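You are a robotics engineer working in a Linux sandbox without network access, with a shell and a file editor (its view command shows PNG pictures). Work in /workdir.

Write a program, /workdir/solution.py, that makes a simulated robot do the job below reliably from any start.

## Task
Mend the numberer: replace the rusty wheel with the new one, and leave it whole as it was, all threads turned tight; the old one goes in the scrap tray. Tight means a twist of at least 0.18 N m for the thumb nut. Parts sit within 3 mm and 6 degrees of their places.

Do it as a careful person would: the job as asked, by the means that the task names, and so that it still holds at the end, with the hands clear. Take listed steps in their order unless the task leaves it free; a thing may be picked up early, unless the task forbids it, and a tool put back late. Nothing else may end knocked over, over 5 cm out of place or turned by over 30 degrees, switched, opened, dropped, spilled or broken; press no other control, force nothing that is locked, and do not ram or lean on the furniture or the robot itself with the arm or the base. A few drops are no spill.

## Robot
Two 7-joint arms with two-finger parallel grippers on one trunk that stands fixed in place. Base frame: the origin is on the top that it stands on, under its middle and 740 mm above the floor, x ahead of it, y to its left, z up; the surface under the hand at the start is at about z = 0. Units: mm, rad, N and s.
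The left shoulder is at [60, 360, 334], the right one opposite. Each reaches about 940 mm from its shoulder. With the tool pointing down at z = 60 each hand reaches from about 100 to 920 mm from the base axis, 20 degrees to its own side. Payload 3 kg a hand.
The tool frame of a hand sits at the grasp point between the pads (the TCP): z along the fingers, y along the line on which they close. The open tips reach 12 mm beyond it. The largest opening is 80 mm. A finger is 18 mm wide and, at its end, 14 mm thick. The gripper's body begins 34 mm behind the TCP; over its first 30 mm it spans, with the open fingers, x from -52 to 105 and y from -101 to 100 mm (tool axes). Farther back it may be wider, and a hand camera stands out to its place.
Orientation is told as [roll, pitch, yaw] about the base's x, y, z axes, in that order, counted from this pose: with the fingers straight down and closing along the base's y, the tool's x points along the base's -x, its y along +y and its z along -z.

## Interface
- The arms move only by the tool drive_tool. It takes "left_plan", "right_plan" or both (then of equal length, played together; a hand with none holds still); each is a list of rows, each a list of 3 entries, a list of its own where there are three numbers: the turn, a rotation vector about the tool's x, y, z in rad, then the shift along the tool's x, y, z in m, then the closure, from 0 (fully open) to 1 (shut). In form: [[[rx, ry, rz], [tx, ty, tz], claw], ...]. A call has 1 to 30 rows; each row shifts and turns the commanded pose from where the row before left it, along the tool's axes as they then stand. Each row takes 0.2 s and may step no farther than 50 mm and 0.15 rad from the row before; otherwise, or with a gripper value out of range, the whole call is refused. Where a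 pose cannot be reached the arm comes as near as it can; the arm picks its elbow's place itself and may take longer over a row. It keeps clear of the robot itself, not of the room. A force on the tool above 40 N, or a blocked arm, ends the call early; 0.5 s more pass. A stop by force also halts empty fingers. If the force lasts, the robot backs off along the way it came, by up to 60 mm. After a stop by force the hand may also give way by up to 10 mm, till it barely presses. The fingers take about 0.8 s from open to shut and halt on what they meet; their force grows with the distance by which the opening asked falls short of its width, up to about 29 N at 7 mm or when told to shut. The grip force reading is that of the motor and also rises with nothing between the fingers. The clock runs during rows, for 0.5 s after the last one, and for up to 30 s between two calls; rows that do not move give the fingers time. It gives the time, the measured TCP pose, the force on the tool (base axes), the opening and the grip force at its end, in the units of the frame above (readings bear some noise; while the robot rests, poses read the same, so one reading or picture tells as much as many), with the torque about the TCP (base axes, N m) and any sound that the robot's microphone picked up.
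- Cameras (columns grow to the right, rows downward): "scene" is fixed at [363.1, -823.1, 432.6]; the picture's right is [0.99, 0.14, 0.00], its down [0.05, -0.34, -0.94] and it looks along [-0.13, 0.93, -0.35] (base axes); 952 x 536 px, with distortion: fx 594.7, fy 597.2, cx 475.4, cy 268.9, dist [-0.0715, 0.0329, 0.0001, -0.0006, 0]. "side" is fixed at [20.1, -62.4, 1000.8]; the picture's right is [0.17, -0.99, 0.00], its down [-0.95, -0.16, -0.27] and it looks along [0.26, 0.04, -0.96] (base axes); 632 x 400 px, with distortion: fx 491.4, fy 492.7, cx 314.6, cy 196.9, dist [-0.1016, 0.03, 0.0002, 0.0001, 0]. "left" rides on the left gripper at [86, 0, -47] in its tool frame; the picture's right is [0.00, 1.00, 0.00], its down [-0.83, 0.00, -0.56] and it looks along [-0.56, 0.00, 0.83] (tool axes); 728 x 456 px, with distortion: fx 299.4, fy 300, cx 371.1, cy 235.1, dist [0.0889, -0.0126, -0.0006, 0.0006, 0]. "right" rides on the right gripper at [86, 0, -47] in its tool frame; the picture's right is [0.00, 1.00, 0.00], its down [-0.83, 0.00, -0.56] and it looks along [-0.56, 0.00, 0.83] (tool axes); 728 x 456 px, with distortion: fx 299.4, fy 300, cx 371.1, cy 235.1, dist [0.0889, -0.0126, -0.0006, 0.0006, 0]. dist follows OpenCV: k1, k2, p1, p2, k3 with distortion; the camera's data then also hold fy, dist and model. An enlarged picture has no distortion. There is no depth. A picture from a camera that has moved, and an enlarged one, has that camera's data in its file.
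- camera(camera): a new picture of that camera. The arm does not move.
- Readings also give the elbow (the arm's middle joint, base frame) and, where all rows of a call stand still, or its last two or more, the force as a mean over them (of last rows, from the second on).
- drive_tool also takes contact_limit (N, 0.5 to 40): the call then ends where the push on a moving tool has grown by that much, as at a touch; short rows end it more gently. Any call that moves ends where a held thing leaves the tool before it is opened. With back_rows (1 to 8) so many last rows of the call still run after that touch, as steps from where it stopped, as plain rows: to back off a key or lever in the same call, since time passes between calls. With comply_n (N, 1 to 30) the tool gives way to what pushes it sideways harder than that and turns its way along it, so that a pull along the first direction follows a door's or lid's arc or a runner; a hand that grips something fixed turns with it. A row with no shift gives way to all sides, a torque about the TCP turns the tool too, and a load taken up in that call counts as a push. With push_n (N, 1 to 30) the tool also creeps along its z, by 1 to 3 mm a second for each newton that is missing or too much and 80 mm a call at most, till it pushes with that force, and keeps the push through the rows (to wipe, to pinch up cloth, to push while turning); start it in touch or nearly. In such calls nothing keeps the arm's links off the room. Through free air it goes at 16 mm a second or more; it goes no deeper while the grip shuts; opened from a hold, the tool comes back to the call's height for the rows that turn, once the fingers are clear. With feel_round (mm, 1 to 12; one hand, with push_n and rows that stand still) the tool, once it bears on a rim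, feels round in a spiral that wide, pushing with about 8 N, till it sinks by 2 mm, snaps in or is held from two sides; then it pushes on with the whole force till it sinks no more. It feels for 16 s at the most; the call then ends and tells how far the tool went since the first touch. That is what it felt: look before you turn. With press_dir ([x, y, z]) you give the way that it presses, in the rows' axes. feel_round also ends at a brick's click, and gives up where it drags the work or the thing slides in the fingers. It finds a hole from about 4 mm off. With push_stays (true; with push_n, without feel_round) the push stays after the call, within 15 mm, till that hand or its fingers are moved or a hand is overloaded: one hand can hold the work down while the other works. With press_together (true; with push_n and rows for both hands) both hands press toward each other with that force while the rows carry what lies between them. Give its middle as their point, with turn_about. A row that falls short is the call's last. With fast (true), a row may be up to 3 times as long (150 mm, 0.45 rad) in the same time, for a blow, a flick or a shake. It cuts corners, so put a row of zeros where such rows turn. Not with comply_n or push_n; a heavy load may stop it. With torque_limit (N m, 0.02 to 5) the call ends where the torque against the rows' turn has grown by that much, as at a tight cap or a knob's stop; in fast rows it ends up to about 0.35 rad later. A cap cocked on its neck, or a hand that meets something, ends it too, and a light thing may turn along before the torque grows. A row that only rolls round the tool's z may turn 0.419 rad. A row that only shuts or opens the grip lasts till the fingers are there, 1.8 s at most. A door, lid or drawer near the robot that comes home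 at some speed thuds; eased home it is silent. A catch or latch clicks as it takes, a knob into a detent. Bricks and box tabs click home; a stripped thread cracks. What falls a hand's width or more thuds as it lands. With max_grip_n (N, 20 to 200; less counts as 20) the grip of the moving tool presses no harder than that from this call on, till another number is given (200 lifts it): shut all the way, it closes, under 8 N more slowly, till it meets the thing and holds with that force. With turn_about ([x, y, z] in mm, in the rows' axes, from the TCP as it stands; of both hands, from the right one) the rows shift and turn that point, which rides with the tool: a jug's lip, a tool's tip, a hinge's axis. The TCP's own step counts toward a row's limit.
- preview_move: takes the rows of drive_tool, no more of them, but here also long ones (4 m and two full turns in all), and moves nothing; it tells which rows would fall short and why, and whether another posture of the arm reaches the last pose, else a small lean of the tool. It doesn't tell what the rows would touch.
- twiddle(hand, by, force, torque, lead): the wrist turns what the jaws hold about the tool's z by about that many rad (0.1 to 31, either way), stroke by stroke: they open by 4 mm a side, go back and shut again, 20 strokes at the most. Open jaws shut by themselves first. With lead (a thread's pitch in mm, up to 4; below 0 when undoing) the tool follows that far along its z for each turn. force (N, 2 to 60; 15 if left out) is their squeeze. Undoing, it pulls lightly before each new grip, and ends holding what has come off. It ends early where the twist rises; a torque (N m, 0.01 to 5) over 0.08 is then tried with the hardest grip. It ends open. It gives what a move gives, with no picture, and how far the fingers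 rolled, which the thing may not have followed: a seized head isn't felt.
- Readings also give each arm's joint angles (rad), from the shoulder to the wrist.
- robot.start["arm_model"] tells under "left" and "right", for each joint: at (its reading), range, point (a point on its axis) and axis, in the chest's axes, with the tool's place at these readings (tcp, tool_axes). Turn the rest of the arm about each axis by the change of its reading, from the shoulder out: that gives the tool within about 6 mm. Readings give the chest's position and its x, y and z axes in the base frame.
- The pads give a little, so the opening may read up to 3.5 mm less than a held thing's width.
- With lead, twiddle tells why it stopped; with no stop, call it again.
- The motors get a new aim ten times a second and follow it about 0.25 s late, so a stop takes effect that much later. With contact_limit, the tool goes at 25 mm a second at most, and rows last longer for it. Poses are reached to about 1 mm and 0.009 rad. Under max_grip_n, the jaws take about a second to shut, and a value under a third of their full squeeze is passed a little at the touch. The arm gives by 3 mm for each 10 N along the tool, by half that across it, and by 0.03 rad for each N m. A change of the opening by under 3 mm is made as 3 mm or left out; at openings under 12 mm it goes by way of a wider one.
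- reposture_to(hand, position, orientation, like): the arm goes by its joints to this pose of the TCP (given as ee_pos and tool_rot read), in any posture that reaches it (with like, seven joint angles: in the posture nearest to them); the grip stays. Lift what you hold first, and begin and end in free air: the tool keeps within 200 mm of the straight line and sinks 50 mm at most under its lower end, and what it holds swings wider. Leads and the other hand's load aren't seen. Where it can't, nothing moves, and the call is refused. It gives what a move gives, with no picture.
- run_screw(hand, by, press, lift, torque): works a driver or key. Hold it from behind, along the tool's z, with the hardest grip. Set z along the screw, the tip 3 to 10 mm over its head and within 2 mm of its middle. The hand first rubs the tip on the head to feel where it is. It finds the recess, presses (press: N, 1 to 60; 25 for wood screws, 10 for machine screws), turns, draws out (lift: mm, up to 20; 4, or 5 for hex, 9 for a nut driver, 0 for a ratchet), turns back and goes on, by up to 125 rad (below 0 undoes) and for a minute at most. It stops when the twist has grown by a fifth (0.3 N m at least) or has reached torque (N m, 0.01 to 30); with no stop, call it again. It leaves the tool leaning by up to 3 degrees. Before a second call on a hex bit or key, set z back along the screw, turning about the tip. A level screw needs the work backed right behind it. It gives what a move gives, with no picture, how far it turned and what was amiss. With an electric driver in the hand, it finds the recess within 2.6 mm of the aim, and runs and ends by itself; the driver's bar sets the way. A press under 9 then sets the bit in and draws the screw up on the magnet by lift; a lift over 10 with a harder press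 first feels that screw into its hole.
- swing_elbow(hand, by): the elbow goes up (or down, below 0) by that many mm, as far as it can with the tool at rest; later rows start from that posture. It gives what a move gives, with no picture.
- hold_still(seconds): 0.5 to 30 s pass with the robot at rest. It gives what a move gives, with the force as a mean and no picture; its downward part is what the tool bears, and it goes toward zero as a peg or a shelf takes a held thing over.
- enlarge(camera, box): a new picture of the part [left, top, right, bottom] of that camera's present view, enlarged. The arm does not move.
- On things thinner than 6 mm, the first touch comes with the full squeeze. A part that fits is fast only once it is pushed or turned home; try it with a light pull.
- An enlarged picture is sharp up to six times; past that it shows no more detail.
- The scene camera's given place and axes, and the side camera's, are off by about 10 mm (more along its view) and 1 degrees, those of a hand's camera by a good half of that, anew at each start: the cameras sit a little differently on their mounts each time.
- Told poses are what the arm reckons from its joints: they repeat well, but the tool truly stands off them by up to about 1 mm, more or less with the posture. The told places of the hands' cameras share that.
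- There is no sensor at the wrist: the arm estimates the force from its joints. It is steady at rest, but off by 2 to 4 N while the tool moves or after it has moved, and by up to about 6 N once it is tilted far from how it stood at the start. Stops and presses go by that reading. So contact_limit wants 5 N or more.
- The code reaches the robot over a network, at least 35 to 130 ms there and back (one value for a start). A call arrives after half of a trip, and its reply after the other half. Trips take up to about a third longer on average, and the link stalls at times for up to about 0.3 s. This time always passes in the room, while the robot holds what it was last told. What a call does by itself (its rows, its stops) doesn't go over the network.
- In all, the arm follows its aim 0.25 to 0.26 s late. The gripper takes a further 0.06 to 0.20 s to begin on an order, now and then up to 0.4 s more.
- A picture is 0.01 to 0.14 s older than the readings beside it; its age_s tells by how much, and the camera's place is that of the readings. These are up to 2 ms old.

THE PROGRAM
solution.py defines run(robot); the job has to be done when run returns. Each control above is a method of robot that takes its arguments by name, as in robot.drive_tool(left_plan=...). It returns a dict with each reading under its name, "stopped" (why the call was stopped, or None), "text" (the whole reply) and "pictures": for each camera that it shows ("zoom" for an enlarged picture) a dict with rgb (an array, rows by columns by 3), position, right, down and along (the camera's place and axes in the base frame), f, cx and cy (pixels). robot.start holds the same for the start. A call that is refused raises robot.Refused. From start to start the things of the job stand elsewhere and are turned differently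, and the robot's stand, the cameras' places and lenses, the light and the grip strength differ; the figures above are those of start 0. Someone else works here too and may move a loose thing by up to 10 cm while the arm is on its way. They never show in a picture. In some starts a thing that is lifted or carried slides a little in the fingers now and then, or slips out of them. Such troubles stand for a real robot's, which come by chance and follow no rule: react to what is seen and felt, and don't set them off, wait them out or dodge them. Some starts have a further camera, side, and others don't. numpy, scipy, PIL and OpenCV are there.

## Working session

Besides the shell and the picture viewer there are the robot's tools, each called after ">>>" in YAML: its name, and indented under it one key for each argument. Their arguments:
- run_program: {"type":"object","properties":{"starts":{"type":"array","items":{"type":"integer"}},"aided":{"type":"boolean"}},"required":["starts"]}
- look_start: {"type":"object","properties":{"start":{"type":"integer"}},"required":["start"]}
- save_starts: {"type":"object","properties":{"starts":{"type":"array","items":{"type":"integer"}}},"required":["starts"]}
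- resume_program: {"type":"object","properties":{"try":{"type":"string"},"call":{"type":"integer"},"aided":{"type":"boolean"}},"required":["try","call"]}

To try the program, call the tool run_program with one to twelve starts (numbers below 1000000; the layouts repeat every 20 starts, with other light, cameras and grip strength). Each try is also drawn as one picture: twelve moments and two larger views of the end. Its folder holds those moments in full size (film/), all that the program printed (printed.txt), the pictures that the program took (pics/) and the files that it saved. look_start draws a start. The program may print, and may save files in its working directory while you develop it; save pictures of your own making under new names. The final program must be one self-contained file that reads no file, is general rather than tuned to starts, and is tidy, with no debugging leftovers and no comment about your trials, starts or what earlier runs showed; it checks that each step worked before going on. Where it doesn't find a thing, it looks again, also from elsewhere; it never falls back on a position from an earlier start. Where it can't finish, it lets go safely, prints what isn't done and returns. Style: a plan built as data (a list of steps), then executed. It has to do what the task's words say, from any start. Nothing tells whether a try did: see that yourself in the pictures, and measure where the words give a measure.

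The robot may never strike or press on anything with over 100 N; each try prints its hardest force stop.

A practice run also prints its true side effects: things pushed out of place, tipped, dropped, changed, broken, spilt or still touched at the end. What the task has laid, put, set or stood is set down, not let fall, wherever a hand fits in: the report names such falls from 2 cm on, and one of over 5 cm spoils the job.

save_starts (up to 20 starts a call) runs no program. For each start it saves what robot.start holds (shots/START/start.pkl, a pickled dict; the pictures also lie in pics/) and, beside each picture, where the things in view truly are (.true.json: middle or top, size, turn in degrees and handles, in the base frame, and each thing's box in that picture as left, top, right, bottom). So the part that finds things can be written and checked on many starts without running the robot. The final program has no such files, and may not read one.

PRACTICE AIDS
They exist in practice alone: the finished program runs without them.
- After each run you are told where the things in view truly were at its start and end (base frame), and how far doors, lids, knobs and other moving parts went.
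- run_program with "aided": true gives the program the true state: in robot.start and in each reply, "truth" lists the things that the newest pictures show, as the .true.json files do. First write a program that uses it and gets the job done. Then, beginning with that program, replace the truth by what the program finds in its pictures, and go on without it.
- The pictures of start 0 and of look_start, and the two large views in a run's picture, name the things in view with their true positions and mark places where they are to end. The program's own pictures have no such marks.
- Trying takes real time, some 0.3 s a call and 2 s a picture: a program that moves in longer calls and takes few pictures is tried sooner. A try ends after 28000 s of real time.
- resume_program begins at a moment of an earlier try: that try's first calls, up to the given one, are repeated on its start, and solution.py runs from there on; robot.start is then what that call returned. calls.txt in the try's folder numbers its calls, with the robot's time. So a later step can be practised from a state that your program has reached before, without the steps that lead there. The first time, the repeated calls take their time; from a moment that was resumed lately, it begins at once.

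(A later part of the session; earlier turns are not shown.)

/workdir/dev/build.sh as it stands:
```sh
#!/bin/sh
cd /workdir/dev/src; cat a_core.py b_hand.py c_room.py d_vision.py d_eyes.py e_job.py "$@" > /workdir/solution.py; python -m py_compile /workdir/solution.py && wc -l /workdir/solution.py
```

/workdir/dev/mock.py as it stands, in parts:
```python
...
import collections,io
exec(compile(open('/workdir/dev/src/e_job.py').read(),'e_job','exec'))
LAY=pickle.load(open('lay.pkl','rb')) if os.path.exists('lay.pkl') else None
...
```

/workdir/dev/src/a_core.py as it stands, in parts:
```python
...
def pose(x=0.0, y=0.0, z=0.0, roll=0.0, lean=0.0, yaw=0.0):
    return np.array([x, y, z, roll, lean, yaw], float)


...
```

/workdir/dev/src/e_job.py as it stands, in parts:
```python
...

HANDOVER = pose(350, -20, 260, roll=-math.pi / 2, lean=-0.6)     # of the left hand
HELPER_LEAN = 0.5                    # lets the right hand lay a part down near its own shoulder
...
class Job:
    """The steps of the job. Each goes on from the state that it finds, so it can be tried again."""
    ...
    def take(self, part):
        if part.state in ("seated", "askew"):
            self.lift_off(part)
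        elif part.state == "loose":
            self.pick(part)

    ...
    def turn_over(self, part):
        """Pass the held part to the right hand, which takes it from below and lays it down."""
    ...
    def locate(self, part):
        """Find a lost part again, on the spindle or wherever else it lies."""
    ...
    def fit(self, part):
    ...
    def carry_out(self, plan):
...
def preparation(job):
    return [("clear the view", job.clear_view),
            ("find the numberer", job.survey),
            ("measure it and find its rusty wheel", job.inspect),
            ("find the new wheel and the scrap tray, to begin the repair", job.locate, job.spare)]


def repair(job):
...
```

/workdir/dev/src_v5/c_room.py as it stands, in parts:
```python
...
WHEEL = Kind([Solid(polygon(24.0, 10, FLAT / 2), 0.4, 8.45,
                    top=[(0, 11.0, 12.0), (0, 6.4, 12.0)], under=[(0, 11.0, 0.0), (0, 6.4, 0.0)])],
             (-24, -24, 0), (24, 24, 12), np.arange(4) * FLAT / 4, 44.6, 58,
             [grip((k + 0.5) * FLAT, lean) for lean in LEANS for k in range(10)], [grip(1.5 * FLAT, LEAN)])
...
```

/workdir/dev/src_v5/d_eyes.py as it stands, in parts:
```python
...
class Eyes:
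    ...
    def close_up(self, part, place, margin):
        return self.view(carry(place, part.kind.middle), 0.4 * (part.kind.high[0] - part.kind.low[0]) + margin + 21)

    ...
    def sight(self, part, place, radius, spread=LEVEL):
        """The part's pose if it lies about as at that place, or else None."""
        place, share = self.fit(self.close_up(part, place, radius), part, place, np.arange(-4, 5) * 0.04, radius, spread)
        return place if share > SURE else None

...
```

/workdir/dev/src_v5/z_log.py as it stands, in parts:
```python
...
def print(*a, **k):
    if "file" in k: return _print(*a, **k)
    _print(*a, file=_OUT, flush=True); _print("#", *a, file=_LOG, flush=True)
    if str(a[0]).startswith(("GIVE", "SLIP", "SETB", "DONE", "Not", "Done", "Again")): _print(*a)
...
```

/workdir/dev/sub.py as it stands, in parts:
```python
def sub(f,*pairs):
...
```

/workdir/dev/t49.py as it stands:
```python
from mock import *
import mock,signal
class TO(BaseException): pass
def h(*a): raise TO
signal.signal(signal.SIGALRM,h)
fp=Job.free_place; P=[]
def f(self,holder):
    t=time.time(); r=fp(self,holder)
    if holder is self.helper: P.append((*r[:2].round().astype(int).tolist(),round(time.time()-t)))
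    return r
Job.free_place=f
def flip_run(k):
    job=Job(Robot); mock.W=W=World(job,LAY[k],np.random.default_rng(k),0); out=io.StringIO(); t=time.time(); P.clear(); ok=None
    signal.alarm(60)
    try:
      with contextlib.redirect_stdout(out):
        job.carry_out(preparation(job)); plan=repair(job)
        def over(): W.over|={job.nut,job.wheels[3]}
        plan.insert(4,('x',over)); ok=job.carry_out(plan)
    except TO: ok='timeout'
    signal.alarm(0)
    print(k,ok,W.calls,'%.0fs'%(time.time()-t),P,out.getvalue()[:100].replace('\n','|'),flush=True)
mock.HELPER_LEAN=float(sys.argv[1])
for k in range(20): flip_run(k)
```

```bash
cd /workdir/dev; python - <<'E'
from sub import sub
sub('e_job.py',('HANDOVER = pose(350, -20, 260, roll=-math.pi / 2, lean=-0.6)     # of the left hand','HANDOVER = pose(320, -20, 280, roll=-math.pi / 2, lean=-0.6, yaw=-0.2)       # of the left hand'))
sub('d_eyes.py',('''        place, share = self.fit(self.close_up(part, place, radius), part, place, np.arange(-4, 5) * 0.04, radius, spread)
''','''        view = self.close_up(part, place, radius)
        place, share = self.fit(view, part, place, np.arange(-4, 5) * 0.04, radius, spread)
'''))
E
cat > src/y_flip.py <<'E'


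def run(robot):
    job = Job(robot)
    def flip(part):
        part.unread = part.kind is WHEEL
        job.locate(part); job.take(part); job.turn_over(part)
    job.carry_out(preparation(job)); plan = repair(job)
    plan[4:4] = [("flip", flip, job.nut), ("flip", flip, job.wheels[3])]
    job.carry_out(plan) and print("Done")
E
(OMP_NUM_THREADS=1 timeout 560 python t49.py 0.5 > o1.txt 2>&1 &); OMP_NUM_THREADS=1 timeout 560 python mock.py 2 1 2 > o2.txt 2>&1; while pgrep -f "t49.py 0" >/dev/null; do sleep 2; done; cut -c1-150 o1.txt; cut -c1-400 o2.txt; ./build.sh z_log.py y_flip.py
```

```text
0 True 406 11s [(260, -275, 1), (360, -200, 1)] 
1 True 423 10s [(185, 0, 1), (360, -225, 0)] 
2 True 412 9s [(385, -325, 1), (360, -225, 0)] 
3 True 409 10s [(335, 100, 0), (385, -225, 0)] 
4 True 418 12s [(185, 0, 1), (360, -225, 0)] 
5 True 385 6s [(260, -100, 0), (385, -225, 0)] 
6 True 396 9s [(260, -250, 1), (360, -225, 0)] 
7 True 404 15s [(335, -325, 2), (360, -225, 0)] 
8 True 402 10s [(385, 75, 0), (360, -200, 1)] 
9 True 393 5s [(435, -250, 0), (385, -225, 0)] 
10 True 427 12s [(185, 0, 1), (360, -225, 0)] 
11 True 400 8s [(385, -275, 1), (385, -175, 0)] 
12 True 438 14s [(210, -200, 1), (310, -150, 1)] 
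13 True 394 6s [(360, -225, 0), (385, -225, 0)] 
14 True 391 5s [(385, -275, 0), (385, -175, 0)] 
15 True 379 5s [(385, -275, 0), (385, -175, 0)] 
16 True 382 5s [(360, -200, 0), (385, -175, 0)] 
17 True 392 7s [(385, -275, 0), (385, -175, 0)] 
18 True 386 4s [(360, -225, 0), (385, -225, 0)] 
19 True 448 11s [(185, -175, 1), (235, -100, 0)] 
mean [  1.   297.65   6.66] max [  1.   384.    23.36]
1655 /workdir/solution.py
```

>>> run_program:
  starts: [79,66,72,69,60,70]
  aided: true

```text
start 79: the program ran to its end; ended at 1232 s after 655 calls; force stops 0; side effects: none; picture: runs/036_start79/film.png
truly, at the start (base frame, mm): wheel middle [235.0, 25.0, 36.0], turned -90.0 degrees; wheel middle [235.0, 25.0, 48.0], turned -90.0 degrees; wheel middle [214.0, -82.0, 6.0], turned -38.0 degrees; wheel middle [235.0, 25.0, 72.0], turned -90.0 degrees; wheel middle [235.0, 25.0, 84.0], turned -90.0 degrees; brass bridge middle [256.0, 25.0, 96.0], turned -90.0 degrees; thumb nut middle [235.0, 25.0, 108.0], turned -90.0 degrees; rusty wheel middle [235.0, 25.0, 60.0], turned -90.0 degrees; scrap tray top [295.0, 358.0, 4.0], turned -56.0 degrees; numberer leaflet middle [462.0, -71.0, 133.0], turned -97.0 degrees; scrap tray middle [295.0, 358.0, 16.0], turned -56.0 degrees
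truly, at the end (base frame, mm): wheel middle [235.0, 25.0, 36.0], turned -90.0 degrees; wheel middle [235.0, 25.0, 48.0], turned -90.0 degrees; wheel middle [235.0, 25.0, 60.0], turned -90.0 degrees; wheel middle [235.0, 25.0, 72.0], turned -90.0 degrees; wheel middle [235.0, 25.0, 84.0], turned -90.0 degrees; brass bridge middle [256.0, 25.0, 96.0], turned -90.0 degrees; thumb nut middle [235.0, 25.0, 108.0], turned -37.0 degrees; rusty wheel middle [304.0, 365.0, 10.0], turned 50.0 degrees; scrap tray top [295.0, 358.0, 4.0], turned -56.0 degrees; numberer leaflet middle [462.0, -71.0, 133.0], turned -97.0 degrees
Again, as a move fell short.
Done

start 66: the program ran to its end; ended at 529 s after 268 calls; force stops 0; side effects: head wheel is still touched; pressed on case erector with the arm or base; picture: runs/036_start66/film.png
truly, at the start (base frame, mm): wheel middle [335.0, -75.0, 36.0], turned -90.0 degrees; wheel middle [335.0, -75.0, 48.0], turned -90.0 degrees; wheel middle [256.0, -203.0, 6.0], turned 120.0 degrees; wheel middle [335.0, -75.0, 72.0], turned -90.0 degrees; wheel middle [335.0, -75.0, 84.0], turned -90.0 degrees; brass bridge middle [356.0, -75.0, 96.0], turned -90.0 degrees; thumb nut middle [335.0, -75.0, 108.0], turned -90.0 degrees; rusty wheel middle [335.0, -75.0, 60.0], turned -90.0 degrees; scrap tray top [266.0, 165.0, 4.0], turned -107.0 degrees; numberer leaflet middle [576.0, -57.0, 133.0], turned -79.0 degrees
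truly, at the end (base frame, mm): 
Again, as a move was stopped.
Again, as a move was stopped.
Again, as a move was stopped.
Again, as a move was stopped.
Again, as a move was stopped.
Again, as a move was stopped.
Again, as a move was stopped.
Again, as a move was stopped.
Again, as a move was stopped.
Again, as a move was stopped.
Again, as a move was stopped.
Again, as a move was stopped.
Not done, as a move was stopped: flip; scrap the rusty wheel; put on the new wheel; put on the wheel 4; put on the wheel 5; put on the bridge; put on the thumb nut; tighten the thumb nut

start 72: the program ran to its end; ended at 927 s after 931 calls; force stops 0; side effects: none; picture: runs/036_start72/film.png
truly, at the start (base frame, mm): wheel middle [285.0, -25.0, 36.0], turned -90.0 degrees; wheel middle [285.0, -25.0, 48.0], turned -90.0 degrees; wheel middle [150.0, -210.0, 6.0], turned 15.0 degrees; wheel middle [285.0, -25.0, 72.0], turned -90.0 degrees; wheel middle [285.0, -25.0, 84.0], turned -90.0 degrees; brass bridge middle [306.0, -25.0, 96.0], turned -90.0 degrees; thumb nut middle [285.0, -25.0, 108.0], turned -90.0 degrees; rusty wheel middle [285.0, -25.0, 60.0], turned -90.0 degrees; scrap tray top [413.0, 299.0, 4.0], turned -102.0 degrees; numberer leaflet middle [511.0, -110.0, 133.0], turned -77.0 degrees; scrap tray middle [413.0, 299.0, 16.0], turned -102.0 degrees
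truly, at the end (base frame, mm): wheel middle [285.0, -25.0, 36.0], turned -90.0 degrees; wheel middle [285.0, -25.0, 48.0], turned -90.0 degrees; wheel middle [150.0, -210.0, 6.0], turned 15.0 degrees; wheel middle [160.0, 174.0, 6.0], turned -18.0 degrees; wheel middle [260.0, 150.0, 6.0], turned -90.0 degrees; brass bridge middle [360.0, -276.0, 5.0], turned -90.0 degrees; thumb nut middle [39.0, -49.0, 14.0], turned 169.0 degrees; rusty wheel middle [285.0, -25.0, 60.0], turned -90.0 degrees; scrap tray top [413.0, 299.0, 4.0], turned -102.0 degrees; scrap tray middle [413.0, 299.0, 16.0], turned -102.0 degrees
Again, as the thumb nut has left the fingers.
Again, as the thumb nut is not in sight.
Again, as the thumb nut is not in sight.
Again, as the thumb nut is not in sight.
Again, as the thumb nut is not in sight.
Again, as the thumb nut is not in sight.
Again, as the thumb nut is not in sight.
Again, as the thumb nut is not in sight.
Again, as the thumb nut is not in sight.
Again, as the thumb nut is not in sight.
Again, as the thumb nut is not in sight.
Again, as the thumb nut is not in sight.
Not done, as the thumb nut is not in sight: flip; flip; scrap the rusty wheel; put on the new wheel; put on the wheel 4; put on the wheel 5; put on the bridge; put on the thumb nut; tighten the thumb nut

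start 69: the program ran to its end; ended at 1215 s after 666 calls; force stops 0; side effects: none; picture: runs/036_start69/film.png
truly, at the start (base frame, mm): wheel middle [385.0, -75.0, 36.0], turned -90.0 degrees; wheel middle [385.0, -75.0, 48.0], turned -90.0 degrees; wheel middle [420.0, -253.0, 6.0], turned 101.0 degrees; wheel middle [385.0, -75.0, 72.0], turned -90.0 degrees; wheel middle [385.0, -75.0, 84.0], turned -90.0 degrees; brass bridge middle [406.0, -75.0, 96.0], turned -90.0 degrees; thumb nut middle [385.0, -75.0, 108.0], turned -90.0 degrees; rusty wheel middle [385.0, -75.0, 60.0], turned -90.0 degrees; numberer leaflet middle [635.0, -61.0, 133.0], turned -83.0 degrees; scrap tray middle [307.0, 196.0, 16.0], turned -72.0 degrees
truly, at the end (base frame, mm): wheel middle [385.0, -75.0, 36.0], turned -90.0 degrees; wheel middle [385.0, -75.0, 48.0], turned -90.0 degrees; wheel middle [385.0, -76.0, 60.0], turned -90.0 degrees; wheel middle [385.0, -75.0, 72.0], turned -90.0 degrees; wheel middle [385.0, -75.0, 84.0], turned -90.0 degrees; brass bridge middle [406.0, -75.0, 96.0], turned -90.0 degrees; thumb nut middle [385.0, -75.0, 108.0], turned -130.0 degrees; rusty wheel middle [305.0, 198.0, 10.0], turned -93.0 degrees; numberer leaflet middle [635.0, -61.0, 133.0], turned -83.0 degrees; scrap tray middle [307.0, 196.0, 16.0], turned -72.0 degrees
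Done

start 60: the program ran to its end; ended at 1243 s after 680 calls; force stops 0; side effects: none; picture: runs/036_start60/film.png
truly, at the start (base frame, mm): wheel middle [285.0, -75.0, 36.0], turned -90.0 degrees; wheel middle [285.0, -75.0, 48.0], turned -90.0 degrees; wheel middle [285.0, 45.0, 6.0], turned 158.0 degrees; wheel middle [285.0, -75.0, 72.0], turned -90.0 degrees; wheel middle [285.0, -75.0, 84.0], turned -90.0 degrees; brass bridge middle [306.0, -75.0, 96.0], turned -90.0 degrees; thumb nut middle [285.0, -75.0, 108.0], turned -90.0 degrees; rusty wheel middle [285.0, -75.0, 60.0], turned -90.0 degrees; scrap tray top [368.0, 188.0, 4.0], turned -61.0 degrees; numberer leaflet middle [553.0, -175.0, 133.0], turned -91.0 degrees
truly, at the end (base frame, mm): wheel middle [285.0, -75.0, 36.0], turned -90.0 degrees; wheel middle [285.0, -75.0, 48.0], turned -90.0 degrees; wheel middle [285.0, -75.0, 60.0], turned -90.0 degrees; wheel middle [285.0, -75.0, 72.0], turned -91.0 degrees; wheel middle [285.0, -75.0, 84.0], turned -90.0 degrees; brass bridge middle [306.0, -75.0, 96.0], turned -90.0 degrees; thumb nut middle [285.0, -75.0, 108.0], turned -31.0 degrees; rusty wheel middle [372.0, 192.0, 10.0], turned -79.0 degrees; scrap tray top [368.0, 188.0, 4.0], turned -61.0 degrees; numberer leaflet middle [553.0, -175.0, 133.0], turned -91.0 degrees; scrap tray middle [368.0, 188.0, 16.0], turned -61.0 degrees
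Again, as the new wheel is not where it was.
Done

start 70: the program ran to its end; ended at 1210 s after 672 calls; force stops 0; side effects: none; picture: runs/036_start70/film.png
truly, at the start (base frame, mm): wheel middle [335.0, -75.0, 36.0], turned -90.0 degrees; wheel middle [335.0, -75.0, 48.0], turned -90.0 degrees; wheel middle [199.0, -150.0, 6.0], turned 82.0 degrees; wheel middle [335.0, -75.0, 72.0], turned -90.0 degrees; wheel middle [335.0, -75.0, 84.0], turned -90.0 degrees; brass bridge middle [356.0, -75.0, 96.0], turned -90.0 degrees; thumb nut middle [335.0, -75.0, 108.0], turned -90.0 degrees; rusty wheel middle [335.0, -75.0, 60.0], turned -90.0 degrees; scrap tray top [336.0, 218.0, 4.0], turned -122.0 degrees; numberer leaflet middle [589.0, -114.0, 133.0], turned -101.0 degrees; scrap tray middle [336.0, 218.0, 16.0], turned -122.0 degrees
truly, at the end (base frame, mm): wheel middle [335.0, -75.0, 36.0], turned -90.0 degrees; wheel middle [335.0, -75.0, 48.0], turned -90.0 degrees; wheel middle [335.0, -75.0, 60.0], turned -90.0 degrees; wheel middle [335.0, -75.0, 72.0], turned -90.0 degrees; wheel middle [335.0, -75.0, 84.0], turned -90.0 degrees; brass bridge middle [356.0, -75.0, 96.0], turned -90.0 degrees; thumb nut middle [335.0, -75.0, 108.0], turned -60.0 degrees; rusty wheel middle [335.0, 218.0, 10.0], turned -22.0 degrees; scrap tray top [336.0, 218.0, 4.0], turned -122.0 degrees; numberer leaflet middle [589.0, -114.0, 133.0], turned -101.0 degrees; scrap tray middle [336.0, 218.0, 16.0], turned -122.0 degrees
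Again, as the wheel 4 is not where it was.
Done
```

```bash
cd /workdir; grep -n "R \|STEP\|Again" runs/036_start66/moves.txt | sed -n '/turn_over/,$p' | cut -c1-330 | head -64
```

```text
206:# STEP turn_over ('thumb nut', 'held', '') 377.9
218:393.3 driveR [] [ 360. -450.  550.    0.    0.    0.] err [-0.2  0.4 -0.4] [0. 0. 0.] F [-0.6, 0.5, -0.3] w 44.0 E [ -93. -396.  620.] Q [ 0.11 -0.75 -0.24  2.16 -0.16  1.72 -0.09]   
219:394.7 repostureR [] [ 350.51 -393.27  550.      0.36    0.14    0.09] err [-0.21  0.27  0.3 ] [-3. -4.  4.] F [-0.9, 0.4, -1.1] w 44.0 E [ -69. -388.  633.] Q [ 0.06 -0.66 -0.25  2.1   0.18  1.89 -0.16]   
220:395.9 repostureR [] [ 341.03 -336.55  550.      0.73    0.27    0.19] err [ 0.57 -0.05  0.5 ] [-4. -3. -1.] F [-1.8, 0.4, -1.0] w 44.0 E [ -47. -382.  642.] Q [ 0.01 -0.58 -0.25  2.12  0.5   2.04 -0.13]   
221:397.1 repostureR [] [ 331.54 -279.82  550.      1.09    0.41    0.28] err [-0.14  0.12  0.2 ] [ 2. -0.  3.] F [-1.7, 0.4, -2.9] w 44.0 E [ -41. -385.  644.] Q [ 0.03 -0.56 -0.27  2.25  0.82  2.1  -0.01]   
222:398.3 repostureR [] [ 322.06 -223.1   550.      1.45    0.54    0.38] err [ 0.14 -0.5   0.6 ] [-4. -3. -1.] F [-2.1, 0.8, -3.5] w 44.0 E [ -52. -385.  640.] Q [ 0.04 -0.6  -0.24  2.46  1.14  2.06  0.14]   
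223:399.5 repostureR [] [ 312.57 -166.37  550.      1.82    0.68    0.47] err [ 0.33 -0.13 -0.1 ] [-5.  1. -2.] F [-2.6, 1.0, -3.3] w 44.0 E [ -83. -411.  623.] Q [ 0.2  -0.73 -0.25  2.7   1.48  1.85  0.31]   
224:400.8 repostureR [] [ 303.09 -109.64  550.      2.18    0.81    0.57] err [ 0.11 -0.66  0.5 ] [-1. -2.  1.] F [-3.3, 0.4, -2.7] w 44.0 E [-103. -479.  591.] Q [ 0.53 -0.91 -0.26  2.89  1.87  1.44  0.38]   
225:403.4 driveR [] [ 303.09 -109.64  278.43    2.18    0.81    0.57] err [ 0.41  0.14 -0.33] [-4. -4. -5.] F [-2.9, 0.3, -3.4] w 44.0 E [ 167. -334.  642.] Q [ 0.58  0.1  -0.47  2.9   1.66  2.01 -0.49]   
226:404.5 driveR [] [312.95 -60.63 278.4    2.18   0.81   0.57] err [0.75 0.13 0.  ] [-3. -2. -1.] F [-2.5, 0.8, -2.2] w 44.0 E [ 169. -313.  638.] Q [ 0.66  0.12 -0.37  2.84  1.84  1.98 -0.46]   
227:407.1 driveR ['contact_limit'] [316.89 -41.02 278.39   2.18   0.81   0.57] err [0.31 0.82 0.21] [-3. -2. -3.] F [-2.8, 1.2, -2.9] w 44.0 E [ 170. -305.  636.] Q [ 0.69  0.14 -0.33  2.82  1.92  1.96 -0.45]   
228:408.3 driveR [] [316.89 -41.02 278.39   2.18   0.81   0.57] err [0.31 0.72 0.11] [-4. -2. -3.] F [-3.2, 1.3, -3.0] w 28.5 E [ 170. -305.  636.] Q [ 0.69  0.14 -0.33  2.82  1.92  1.96 -0.45]   
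236:420.9 driveR [] [316.89 -41.02 260.     2.18   0.81   0.57] err [ 0.81  0.92 -0.7 ] [-3. -2. -3.] F [-2.8, 1.0, -2.2] w 28.5 E [ 190. -289.  625.] Q [ 0.68  0.22 -0.32  2.79  1.91  2.   -0.5 ]   [([319.0, -29.0, 261.0], 168.0, 90)]
237:422.3 repostureR [] [306.43 -48.23 260.     1.91   0.77   0.81] err [-0.33  0.13 -0.2 ] [ 2. -4. -2.] F [-3.4, 2.5, -2.5] w 28.5 E [ 198. -299.  624.] Q [ 0.54  0.23 -0.22  2.57  1.43  1.93 -0.43]   [([302.0, -37.0, 260.0], -175.0, 97)]
238:423.6 repostureR [] [295.96 -55.43 260.     1.64   0.73   1.06] err [-0.16  0.03  0.2 ] [-2. -2. -5.] F [-4.3, 2.2, -2.8] w 28.5 E [ 202. -287.  619.] Q [ 0.57  0.26 -0.19  2.35  1.06  1.95 -0.41]   [([288.0, -47.0, 258.0], -157.0, 106)]
239:424.8 repostureR [] [285.5  -62.64 260.     1.36   0.69   1.3 ] err [-0.2  -0.16  0.1 ] [ 4. -1.  1.] F [-3.8, 1.7, -1.3] w 28.5 E [ 194. -261.  615.] Q [ 0.75  0.28 -0.24  2.17  0.74  2.   -0.47]   [([275.0, -58.0, 256.0], -138.0, 116)]
240:426.0 repostureR [] [275.03 -69.85 260.     1.09   0.66   1.54] err [-0.83  0.05 -0.2 ] [ 0. -2.  1.] F [-2.5, 2.2, -0.9] w 28.5 E [ 170. -250.  621.] Q [ 0.91  0.24 -0.23  2.1   0.43  1.96 -0.59]   [([265.0, -70.0, 253.0], -119.0, 128)]
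241:427.1 repostureR [] [264.57 -77.05 260.     0.82   0.62   1.78] err [ 0.13 -0.55 -0.1 ] [4. 2. 0.] F [-2.0, 0.6, -0.1] w 28.5 E [ 133. -259.  636.] Q [ 1.12  0.14 -0.27  2.15  0.15  1.84 -0.71]   [([257.0, -80.0, 252.0], -99.0, 140)]
242:428.3 repostureR [] [254.11 -84.26 260.     0.55   0.58   2.03] err [-0.61 -0.34 -0.3 ] [-2.  0. -3.] F [-1.0, -0.2, 1.8] w 28.5 E [  97. -303.  653.] Q [ 1.2  -0.05 -0.17  2.32 -0.12  1.64 -0.79]   [([249.0, -89.0, 250.0], -78.0, 153)]
243:429.4 repostureR [] [243.64 -91.47 260.     0.27   0.54   2.27] err [0.46 0.37 0.  ] [-6. -2. -2.] F [0.1, 0.3, 1.1] w 28.5 E [  74. -374.  660.] Q [ 1.37 -0.28 -0.2   2.55 -0.38  1.4  -0.84]   [([243.0, -94.0, 249.0], -57.0, 167)]
244:430.7 repostureR [] [233.18 -98.68 260.     0.     0.5    2.51] err [ 0.52 -0.12 -0.5 ] [-2. -3.  2.] F [0.1, 0.7, 1.6] w 28.5 E [  63. -465.  643.] Q [ 1.43 -0.57 -0.21  2.81 -0.65  1.16 -0.9 ]   [([235.0, -100.0, 248.0], -35.0, 180)]
245:432.6 driveR [] [233.18 -98.68  64.35   0.     0.5    2.51] err [ 0.02 -0.32  0.05] [-2. -1.  3.] F [0.4, 0.8, 0.0] w 28.5 E [ 106. -256.  640.] Q [ 1.31  0.1  -0.21  2.82 -1.04  0.56 -0.43]   [([235.0, -100.0, 53.0], -35.0, 180)]
246:433.4 driveR [] [233.18 -98.68  49.35   0.     0.5    2.51] err [ 0.32 -0.12 -0.05] [-2. -1.  3.] F [0.2, 0.7, 1.6] w 28.5 E [ 111. -238.  633.] Q [ 1.31  0.16 -0.22  2.8  -1.09  0.52 -0.38]   [([235.0, -100.0, 38.0], -35.0, 180)]
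247:437.3 driveR ['contact_limit'] [233.18 -98.68  19.85   0.     0.5    2.51] err [-0.48 -0.12  0.05] [-2. -1.  3.] F [0.0, 0.0, 1.3] w 28.5 E [ 115. -201.  614.] Q [ 1.37  0.29 -0.28  2.75 -1.17  0.45 -0.28] stopped in row 16 (right hand): the force on the tool changed by as much as was asked; the commanded pose now lies on th
248:438.4 driveR [] [233.18 -98.68  19.85   0.     0.5    2.51] err [-0.48 -0.12 -0.05] [-2. -1.  3.] F [-0.1, 0.1, 1.2] w 44.5 E [ 115. -201.  614.] Q [ 1.37  0.29 -0.28  2.75 -1.17  0.45 -0.27]   
249:439.6 driveR [] [233.18 -98.68  54.85   0.     0.5    2.51] err [-0.88  0.08 -0.65] [-2. -3.  3.] F [0.1, 0.5, 0.6] w 44.5 E [ 107. -243.  635.] Q [ 1.36  0.14 -0.26  2.81 -1.07  0.53 -0.4 ]   
250:443.7 driveR [] [233.18 -98.68 550.     0.     0.5    2.51] err [-0.58  0.08  1.  ] [-2. -4.  3.] F [0.5, -0.3, 0.3] w 44.5 E [  51. -492.  633.] Q [ 1.45 -0.67 -0.08  2.15 -0.52  1.85 -1.22]   
251:444.8 repostureR [] [ 251.29 -148.87  550.      0.      0.43    2.15] err [-0.29 -0.43  0.3 ] [-2. -3. -3.] F [0.8, -0.8, 1.6] w 44.5 E [  67. -510.  624.] Q [ 1.5  -0.72 -0.21  2.14 -0.49  1.99 -0.93]   
252:445.9 repostureR [] [ 269.41 -199.05  550.      0.      0.36    1.8 ] err [ 0.29 -0.05 -0.3 ] [-2. -3.  1.] F [0.7, 0.3, 1.3] w 44.5 E [  37. -522.  617.] Q [ 1.31 -0.77 -0.23  2.14 -0.41  2.02 -0.76]   
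253:447.1 repostureR [] [ 287.53 -249.24  550.      0.      0.29    1.44] err [ 0.07 -0.16  0.4 ] [-2. -3. -3.] F [-0.2, 0.5, 1.1] w 44.5 E [   4. -527.  609.] Q [ 1.12 -0.81 -0.26  2.15 -0.35  2.02 -0.58]   
254:448.3 repostureR [] [ 305.65 -299.43  550.      0.      0.21    1.08] err [ 0.05  0.03 -0.2 ] [ 0. -5. -0.] F [-0.1, 0.4, -0.1] w 44.5 E [ -39. -513.  605.] Q [ 0.88 -0.84 -0.27  2.16 -0.3   1.98 -0.46]   
255:449.6 repostureR [] [ 323.76 -349.62  550.      0.      0.14    0.72] err [-0.16 -0.38 -0.4 ] [ 2.  0. -4.] F [1.4, -0.4, -0.3] w 44.5 E [ -77. -474.  608.] Q [ 0.58 -0.82 -0.26  2.16 -0.24  1.91 -0.36]   
256:450.8 repostureR [] [ 341.88 -399.81  550.      0.      0.07    0.36] err [ 0.22 -0.19 -0.2 ] [ 0. -0.  1.] F [-0.7, 0.1, 2.1] w 44.5 E [ -94. -430.  613.] Q [ 0.31 -0.79 -0.24  2.16 -0.19  1.82 -0.25]   
257:451.9 repostureR [] [ 360. -450.  550.    0.    0.    0.] err [-0.2 -0.1  0. ] [ 4. -2. -2.] F [-0.5, 0.5, 0.2] w 44.5 E [ -93. -397.  620.] Q [ 0.12 -0.75 -0.24  2.15 -0.16  1.72 -0.09]   
258:# STEP locate ('thumb nut', 'lost', '') 418.3
267:#    fit [235.42 -98.91  -0.    -0.    -0.     0.06] 0.7 OVER from [237. -99.   0.   0.]
268:# STEP locate ('wheel 4', 'loose', 'unread') 457.8
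269:# STEP pick ('wheel 4', 'loose', 'unread') 457.8
284:# STEP turn_over ('wheel 4', 'held', 'unread') 478.9
297:491.5 driveR [] [ 360. -450.  550.    0.    0.    0.] err [-0.2  0.4 -0.1] [ 2. -2.  1.] F [-0.9, 0.7, -0.3] w 58.6 E [ -93. -398.  620.] Q [ 0.12 -0.75 -0.24  2.16 -0.16  1.72 -0.09]   
298:492.8 repostureR [] [ 348.01 -392.17  550.      0.34    0.08    0.05] err [ 0.29 -0.33  0.3 ] [-3.  3. -2.] F [-0.8, -0.2, -1.2] w 58.6 E [ -84. -390.  626.] Q [ 0.07 -0.71 -0.25  2.14  0.17  1.83 -0.11]   
299:494.0 repostureR [] [ 336.02 -334.34  550.      0.69    0.16    0.09] err [-0.22 -0.26  0.5 ] [-4. -3.  2.] F [-1.6, 0.6, -2.0] w 58.6 E [ -83. -384.  627.] Q [ 0.02 -0.7  -0.25  2.21  0.49  1.91 -0.08]   
300:495.2 repostureR [] [ 324.04 -276.51  550.      1.03    0.25    0.14] err [-0.04  0.01 -0.1 ] [ 1.  1. -3.] F [-1.2, 0.2, -3.0] w 58.6 E [ -91. -380.  623.] Q [ 0.   -0.73 -0.25  2.36  0.81  1.92 -0.02]   
301:496.4 repostureR [] [ 312.05 -218.69  550.      1.37    0.33    0.18] err [-0.05  0.49  0.  ] [ 2.  3. -2.] F [-2.1, 0.4, -3.1] w 58.6 E [-112. -392.  610.] Q [ 0.07 -0.81 -0.24  2.57  1.14  1.83  0.07]   
302:497.6 repostureR [] [ 300.06 -160.86  550.      1.72    0.41    0.23] err [ 0.24 -0.04  0.4 ] [-1.  0.  1.] F [-2.3, 0.1, -3.7] w 58.6 E [-134. -435.  586.] Q [ 0.27 -0.93 -0.25  2.8   1.49  1.6   0.12]   
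303:499.1 repostureR [] [ 288.07 -103.03  550.      2.06    0.49    0.28] err [ 0.23 -0.37  0.2 ] [-2. -3. -1.] F [-2.0, 0.2, -3.6] w 58.6 E [-113. -512.  565.] Q [ 0.63 -1.03 -0.25  2.95  1.97  1.26 -0.03]   
304:511.5 driveR [] [ 283.7  -107.8   499.1     2.15    0.46    0.36] err [0. 0. 0.] [0. 0. 0.] F [-1.4, 1.6, -3.2] w 58.6 E [  58. -671.  435.] Q [ 1.35 -1.41 -0.92  2.99  1.66  0.71 -0.36] stopped in row 5 (right hand): the arm was blocked; the commanded pose is now the measured one [('the right forearm leant on something, up 
305:# Again, as a move was stopped.
306:# STEP back_off 490.2
307:512.5 repostureR [] [ 281.7  -108.4   503.6     2.15    0.45    0.38] err [0. 0. 0.] [0. 0. 0.] F [-2.5, 1.2, -3.3] w 58.6 E [  58. -671.  435.] Q [ 1.35 -1.41 -0.91  2.99  1.65  0.72 -0.35] stopped (right hand): the arm was blocked (forearm on something outside); the commanded pose is now the measured one [('the right forea
308:# Again, as a move was stopped.
309:# STEP back_off 490.2
310:513.5 repostureR [] [ 279.1  -108.9   509.3     2.16    0.45    0.39] err [0. 0. 0.] [0. 0. 0.] F [-2.6, 1.3, -3.9] w 58.6 E [  57. -670.  436.] Q [ 1.35 -1.41 -0.9   2.99  1.66  0.73 -0.34] stopped (right hand): the arm was blocked (forearm on something outside); the commanded pose is now the measured one [('the right forea
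311:# Again, as a move was stopped.
312:# STEP back_off 490.2
313:515.6 repostureR [] [ 270.1  -111.7   526.9     2.22    0.41    0.46] err [0. 0. 0.] [0. 0. 0.] F [-3.4, 0.8, -3.5] w 58.6 E [  57. -670.  436.] Q [ 1.35 -1.41 -0.89  2.98  1.68  0.8  -0.33] stopped (right hand): the arm was blocked (forearm on something outside); the commanded pose is now the measured one [('the right forea
314:# Again, as a move was stopped.
315:# STEP back_off 490.2
316:516.6 repostureR [] [ 266.1  -111.9   530.8     2.23    0.4     0.47] err [0. 0. 0.] [0. 0. 0.] F [-3.4, 1.0, -2.2] w 58.6 E [  56. -670.  436.] Q [ 1.35 -1.41 -0.88  2.98  1.68  0.82 -0.33] stopped (right hand): the arm was blocked (forearm on something outside); the commanded pose is now the measured one [('the right forea
317:# Again, as a move was stopped.
318:# STEP back_off 490.2
319:517.6 repostureR [] [ 264.   -113.3   536.6     2.25    0.38    0.49] err [0. 0. 0.] [0. 0. 0.] F [-3.4, 0.9, -2.6] w 58.6 E [  56. -670.  436.] Q [ 1.35 -1.41 -0.88  2.98  1.68  0.84 -0.33] stopped (right hand): the arm was blocked (forearm on something outside); the commanded pose is now the measured one [('the right forea
320:# Again, as a move was stopped.
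321:# STEP back_off 490.2
```

```bash
cd /workdir; grep -B14 -A2 "has left" runs/036_start72/moves.txt | cut -c1-260; echo; grep -B8 -A5 "fell short" runs/036_start79/moves.txt | cut -c1-330
```

```text
376.4 reposture [] [231.08  33.13 150.    -0.     0.39  -1.4 ] err [-0.28 -0.13  0.1 ] [-2.  6.  1.] F [0.2, 0.8, -1.4] w 44.4 E [ 96. 285. 650.] Q [ 1.02  0.    0.1   2.56 -0.12  0.96 -0.18]   
377.5 reposture [] [265.8  -36.37 150.    -0.     0.26  -1.63] err [-0.2  -0.53 -0.7 ] [-5.  8. -3.] F [-0.5, -0.1, -0.5] w 44.4 E [116. 252. 637.] Q [ 1.01  0.13  0.12  2.4  -0.18  0.86 -0.36]   
378.7 reposture [] [ 300.52 -105.87  150.     -0.      0.13   -1.85] err [ 0.78 -0.63 -0.1 ] [-2.  1. -3.] F [0.0, 0.8, -1.4] w 44.4 E [133. 219. 619.] Q [ 1.07  0.25  0.04  2.24 -0.14  0.75 -0.64]   
379.9 reposture [] [ 335.24 -175.37  150.     -0.     -0.     -2.08] err [-0.34 -0.43  0.  ] [-5.  2.  0.] F [-0.4, 0.7, -1.3] w 44.4 E [155. 184. 592.] Q [ 1.06  0.41  0.03  2.02 -0.02  0.72 -0.98]   
381.4 drive [] [ 335.24 -175.37   52.8    -0.     -0.     -2.08] err [ 0.26 -0.03  0.1 ] [0. 0. 0.] F [-0.1, -1.3, -0.8] w 44.4 E [179. 143. 548.] Q [ 1.06  0.6   0.04  2.   -0.04  0.54 -0.96]   
#    pic 21 sight
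#    fit [ 335.22 -175.65   -0.24    0.     -0.      0.03] 0.7  from [ 335.23 -175.37    0.      0.01]
382.5 drive [] [ 335.22 -175.67   37.8    -0.      0.     -2.07] err [0.08 0.17 0.5 ] [ 0. -1. -1.] F [0.2, -0.4, 0.4] w 44.4 E [182. 137. 539.] Q [ 1.06  0.64  0.04  2.   -0.04  0.51 -0.94]   
385.1 drive ['contact_limit'] [ 335.22 -175.66   17.8    -0.      0.     -2.07] err [ 0.08 -0.14 -0.1 ] [ 1. -1. -1.] F [0.9, -0.8, 0.2] w 44.4 E [187. 129. 527.] Q [ 1.06  0.68  0.04  1.98 -0.05  0.48 -0.94]   
386.5 drive [] [ 335.22 -175.66   17.8    -0.      0.     -2.07] err [ 0.08 -0.04 -0.1 ] [ 0. -1. -1.] F [0.9, -0.8, 0.1] w 28.1 E [187. 129. 527.] Q [ 1.06  0.68  0.04  1.98 -0.05  0.48 -0.94]   
388.1 drive [] [ 335.22 -175.66   57.8    -0.      0.     -2.07] err [0.08 0.46 0.1 ] [ 0. -1. -1.] F [0.1, -0.1, -0.9] w 28.1 E [179. 146. 551.] Q [ 1.05  0.59  0.05  2.01 -0.05  0.54 -0.94]   [([335.0, -175.0, 49.0], -108.0, 0)]
# STEP turn_over ('thumb nut', 'held', '') 388.1
390.3 drive [] [ 335.22 -175.66  260.     -0.      0.     -2.07] err [-0.62  0.16  0.9 ] [ 0. -1. -1.] F [0.0, -0.9, -0.6] w 28.1 E [133. 226. 623.] Q [ 1.04  0.23  0.06  1.96 -0.02  0.95 -0.96]   [([335.0, -176.0, 252.0], -108.0, 0)]
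391.9 reposture [] [ 333.1  -153.8   259.9    -0.22   -0.09   -1.8 ] err [0. 0. 0.] [0. 0. 0.] F [-0.4, 0.6, -1.3] w 0.0 E [142. 233. 624.] Q [ 0.97  0.23  0.06  1.96  0.23  1.07 -0.9 ] stopped (left hand): the held thing left the tool; the commanded pose is n
# Again, as the thumb nut has left the fingers.
# STEP back_off 391.9
393.4 drive [] [ 333.1  -153.8   259.9    -0.22   -0.09   -1.8 ] err [-0.1 -0.1 -0.2] [0. 3. 0.] F [-0.4, 0.5, -1.1] w 43.9 E [142. 233. 624.] Q [ 0.97  0.23  0.06  1.96  0.23  1.07 -0.9 ]   

554.7 repostureR [] [338.24 117.24 400.     0.     0.43   2.44] err [ 0.26  0.86 -0.4 ] [ 5. -0. -0.] F [0.9, -0.6, -1.5] w 44.5 E [  96. -268.  645.] Q [ 1.26  0.05 -0.08  1.84 -0.41  1.41 -1.16]   
555.9 repostureR [] [332.36 175.86 400.     0.     0.5    2.83] err [-0.06  0.74  0.  ] [ 2.  3. -4.] F [-0.6, -0.1, -0.7] w 44.5 E [  91. -245.  638.] Q [ 1.49  0.12 -0.25  1.8  -0.5   1.26 -1.43]   
558.9 driveR [] [332.36 175.86  60.28   0.     0.5    2.83] err [-0.06  0.14  0.02] [-2.  3.  2.] F [-0.3, 0.6, -1.0] w 44.5 E [ 110. -115.  544.] Q [ 1.46  0.63 -0.29  2.   -0.6   0.61 -1.09]   
559.9 driveR [] [332.36 175.86  45.28   0.     0.5    2.83] err [-0.06  0.54  0.12] [-1.  1.  2.] F [0.2, 0.3, 0.7] w 44.5 E [ 112. -108.  535.] Q [ 1.46  0.66 -0.29  1.98 -0.61  0.59 -1.08]   
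563.9 driveR ['contact_limit'] [332.36 175.86  15.58   0.     0.5    2.83] err [-0.46  0.54  0.02] [-3.  1.  2.] F [1.3, 1.9, -0.1] w 44.5 E [115. -94. 516.] Q [ 1.45  0.73 -0.29  1.95 -0.62  0.55 -1.04] stopped in row 17 (right hand): the force on the tool changed by as much as was asked; the commanded pose now lies on the row'
565.1 driveR [] [332.36 175.86  15.58   0.     0.5    2.83] err [-0.46  0.54  0.02] [-3.  1.  2.] F [1.5, 1.8, -0.2] w 58.5 E [115. -94. 516.] Q [ 1.45  0.73 -0.29  1.95 -0.62  0.55 -1.04]   
566.3 driveR [] [332.36 175.86  50.58   0.     0.5    2.83] err [-0.36  0.64  0.22] [-3.  1.  2.] F [1.5, 1.7, -1.3] w 58.5 E [ 113. -111.  539.] Q [ 1.45  0.65 -0.28  1.99 -0.62  0.6  -1.07]   
569.8 driveR [] [332.36 175.86 550.     0.     0.5    2.83] err [ -0.66  -0.36 -93.2 ] [-1. -1.  2.] F [1.5, 1.4, -1.9] w 58.5 E [  92. -252.  641.] Q [ 1.39  0.1  -0.15  1.68 -0.5   1.38 -1.48]   
# Again, as a move fell short.
# STEP back_off 536.2
571.0 repostureR [] [335.24  97.31 456.8   -0.     0.44   2.47] err [ 0.36 -0.01 -0.2 ] [-3. -1. -2.] F [-0.2, 1.6, -0.4] w 58.5 E [  88. -295.  653.] Q [ 1.35 -0.04 -0.16  1.81 -0.43  1.5  -1.23]   
572.1 repostureR [] [338.77  19.12 456.8   -0.     0.37   2.12] err [0.53 0.07 0.  ] [ 1.  1. -2.] F [0.4, 1.8, -1.2] w 58.5 E [  81. -342.  659.] Q [ 1.28 -0.18 -0.18  1.94 -0.35  1.58 -0.99]   
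573.3 repostureR [] [342.31 -59.06 456.8   -0.     0.31   1.77] err [ 0.19 -0.44  0.5 ] [ 1. -5. -5.] F [-0.8, 2.8, 0.0] w 58.5 E [  64. -396.  659.] Q [ 1.18 -0.35 -0.21  2.08 -0.28  1.62 -0.75]   
574.4 repostureR [] [ 345.85 -137.25  456.8    -0.      0.25    1.41] err [ 0.05 -0.05  0.2 ] [-2. -4. -7.] F [0.5, 2.6, -1.2] w 58.5 E [  36. -444.  649.] Q [ 1.06 -0.51 -0.24  2.21 -0.25  1.64 -0.54]   
```

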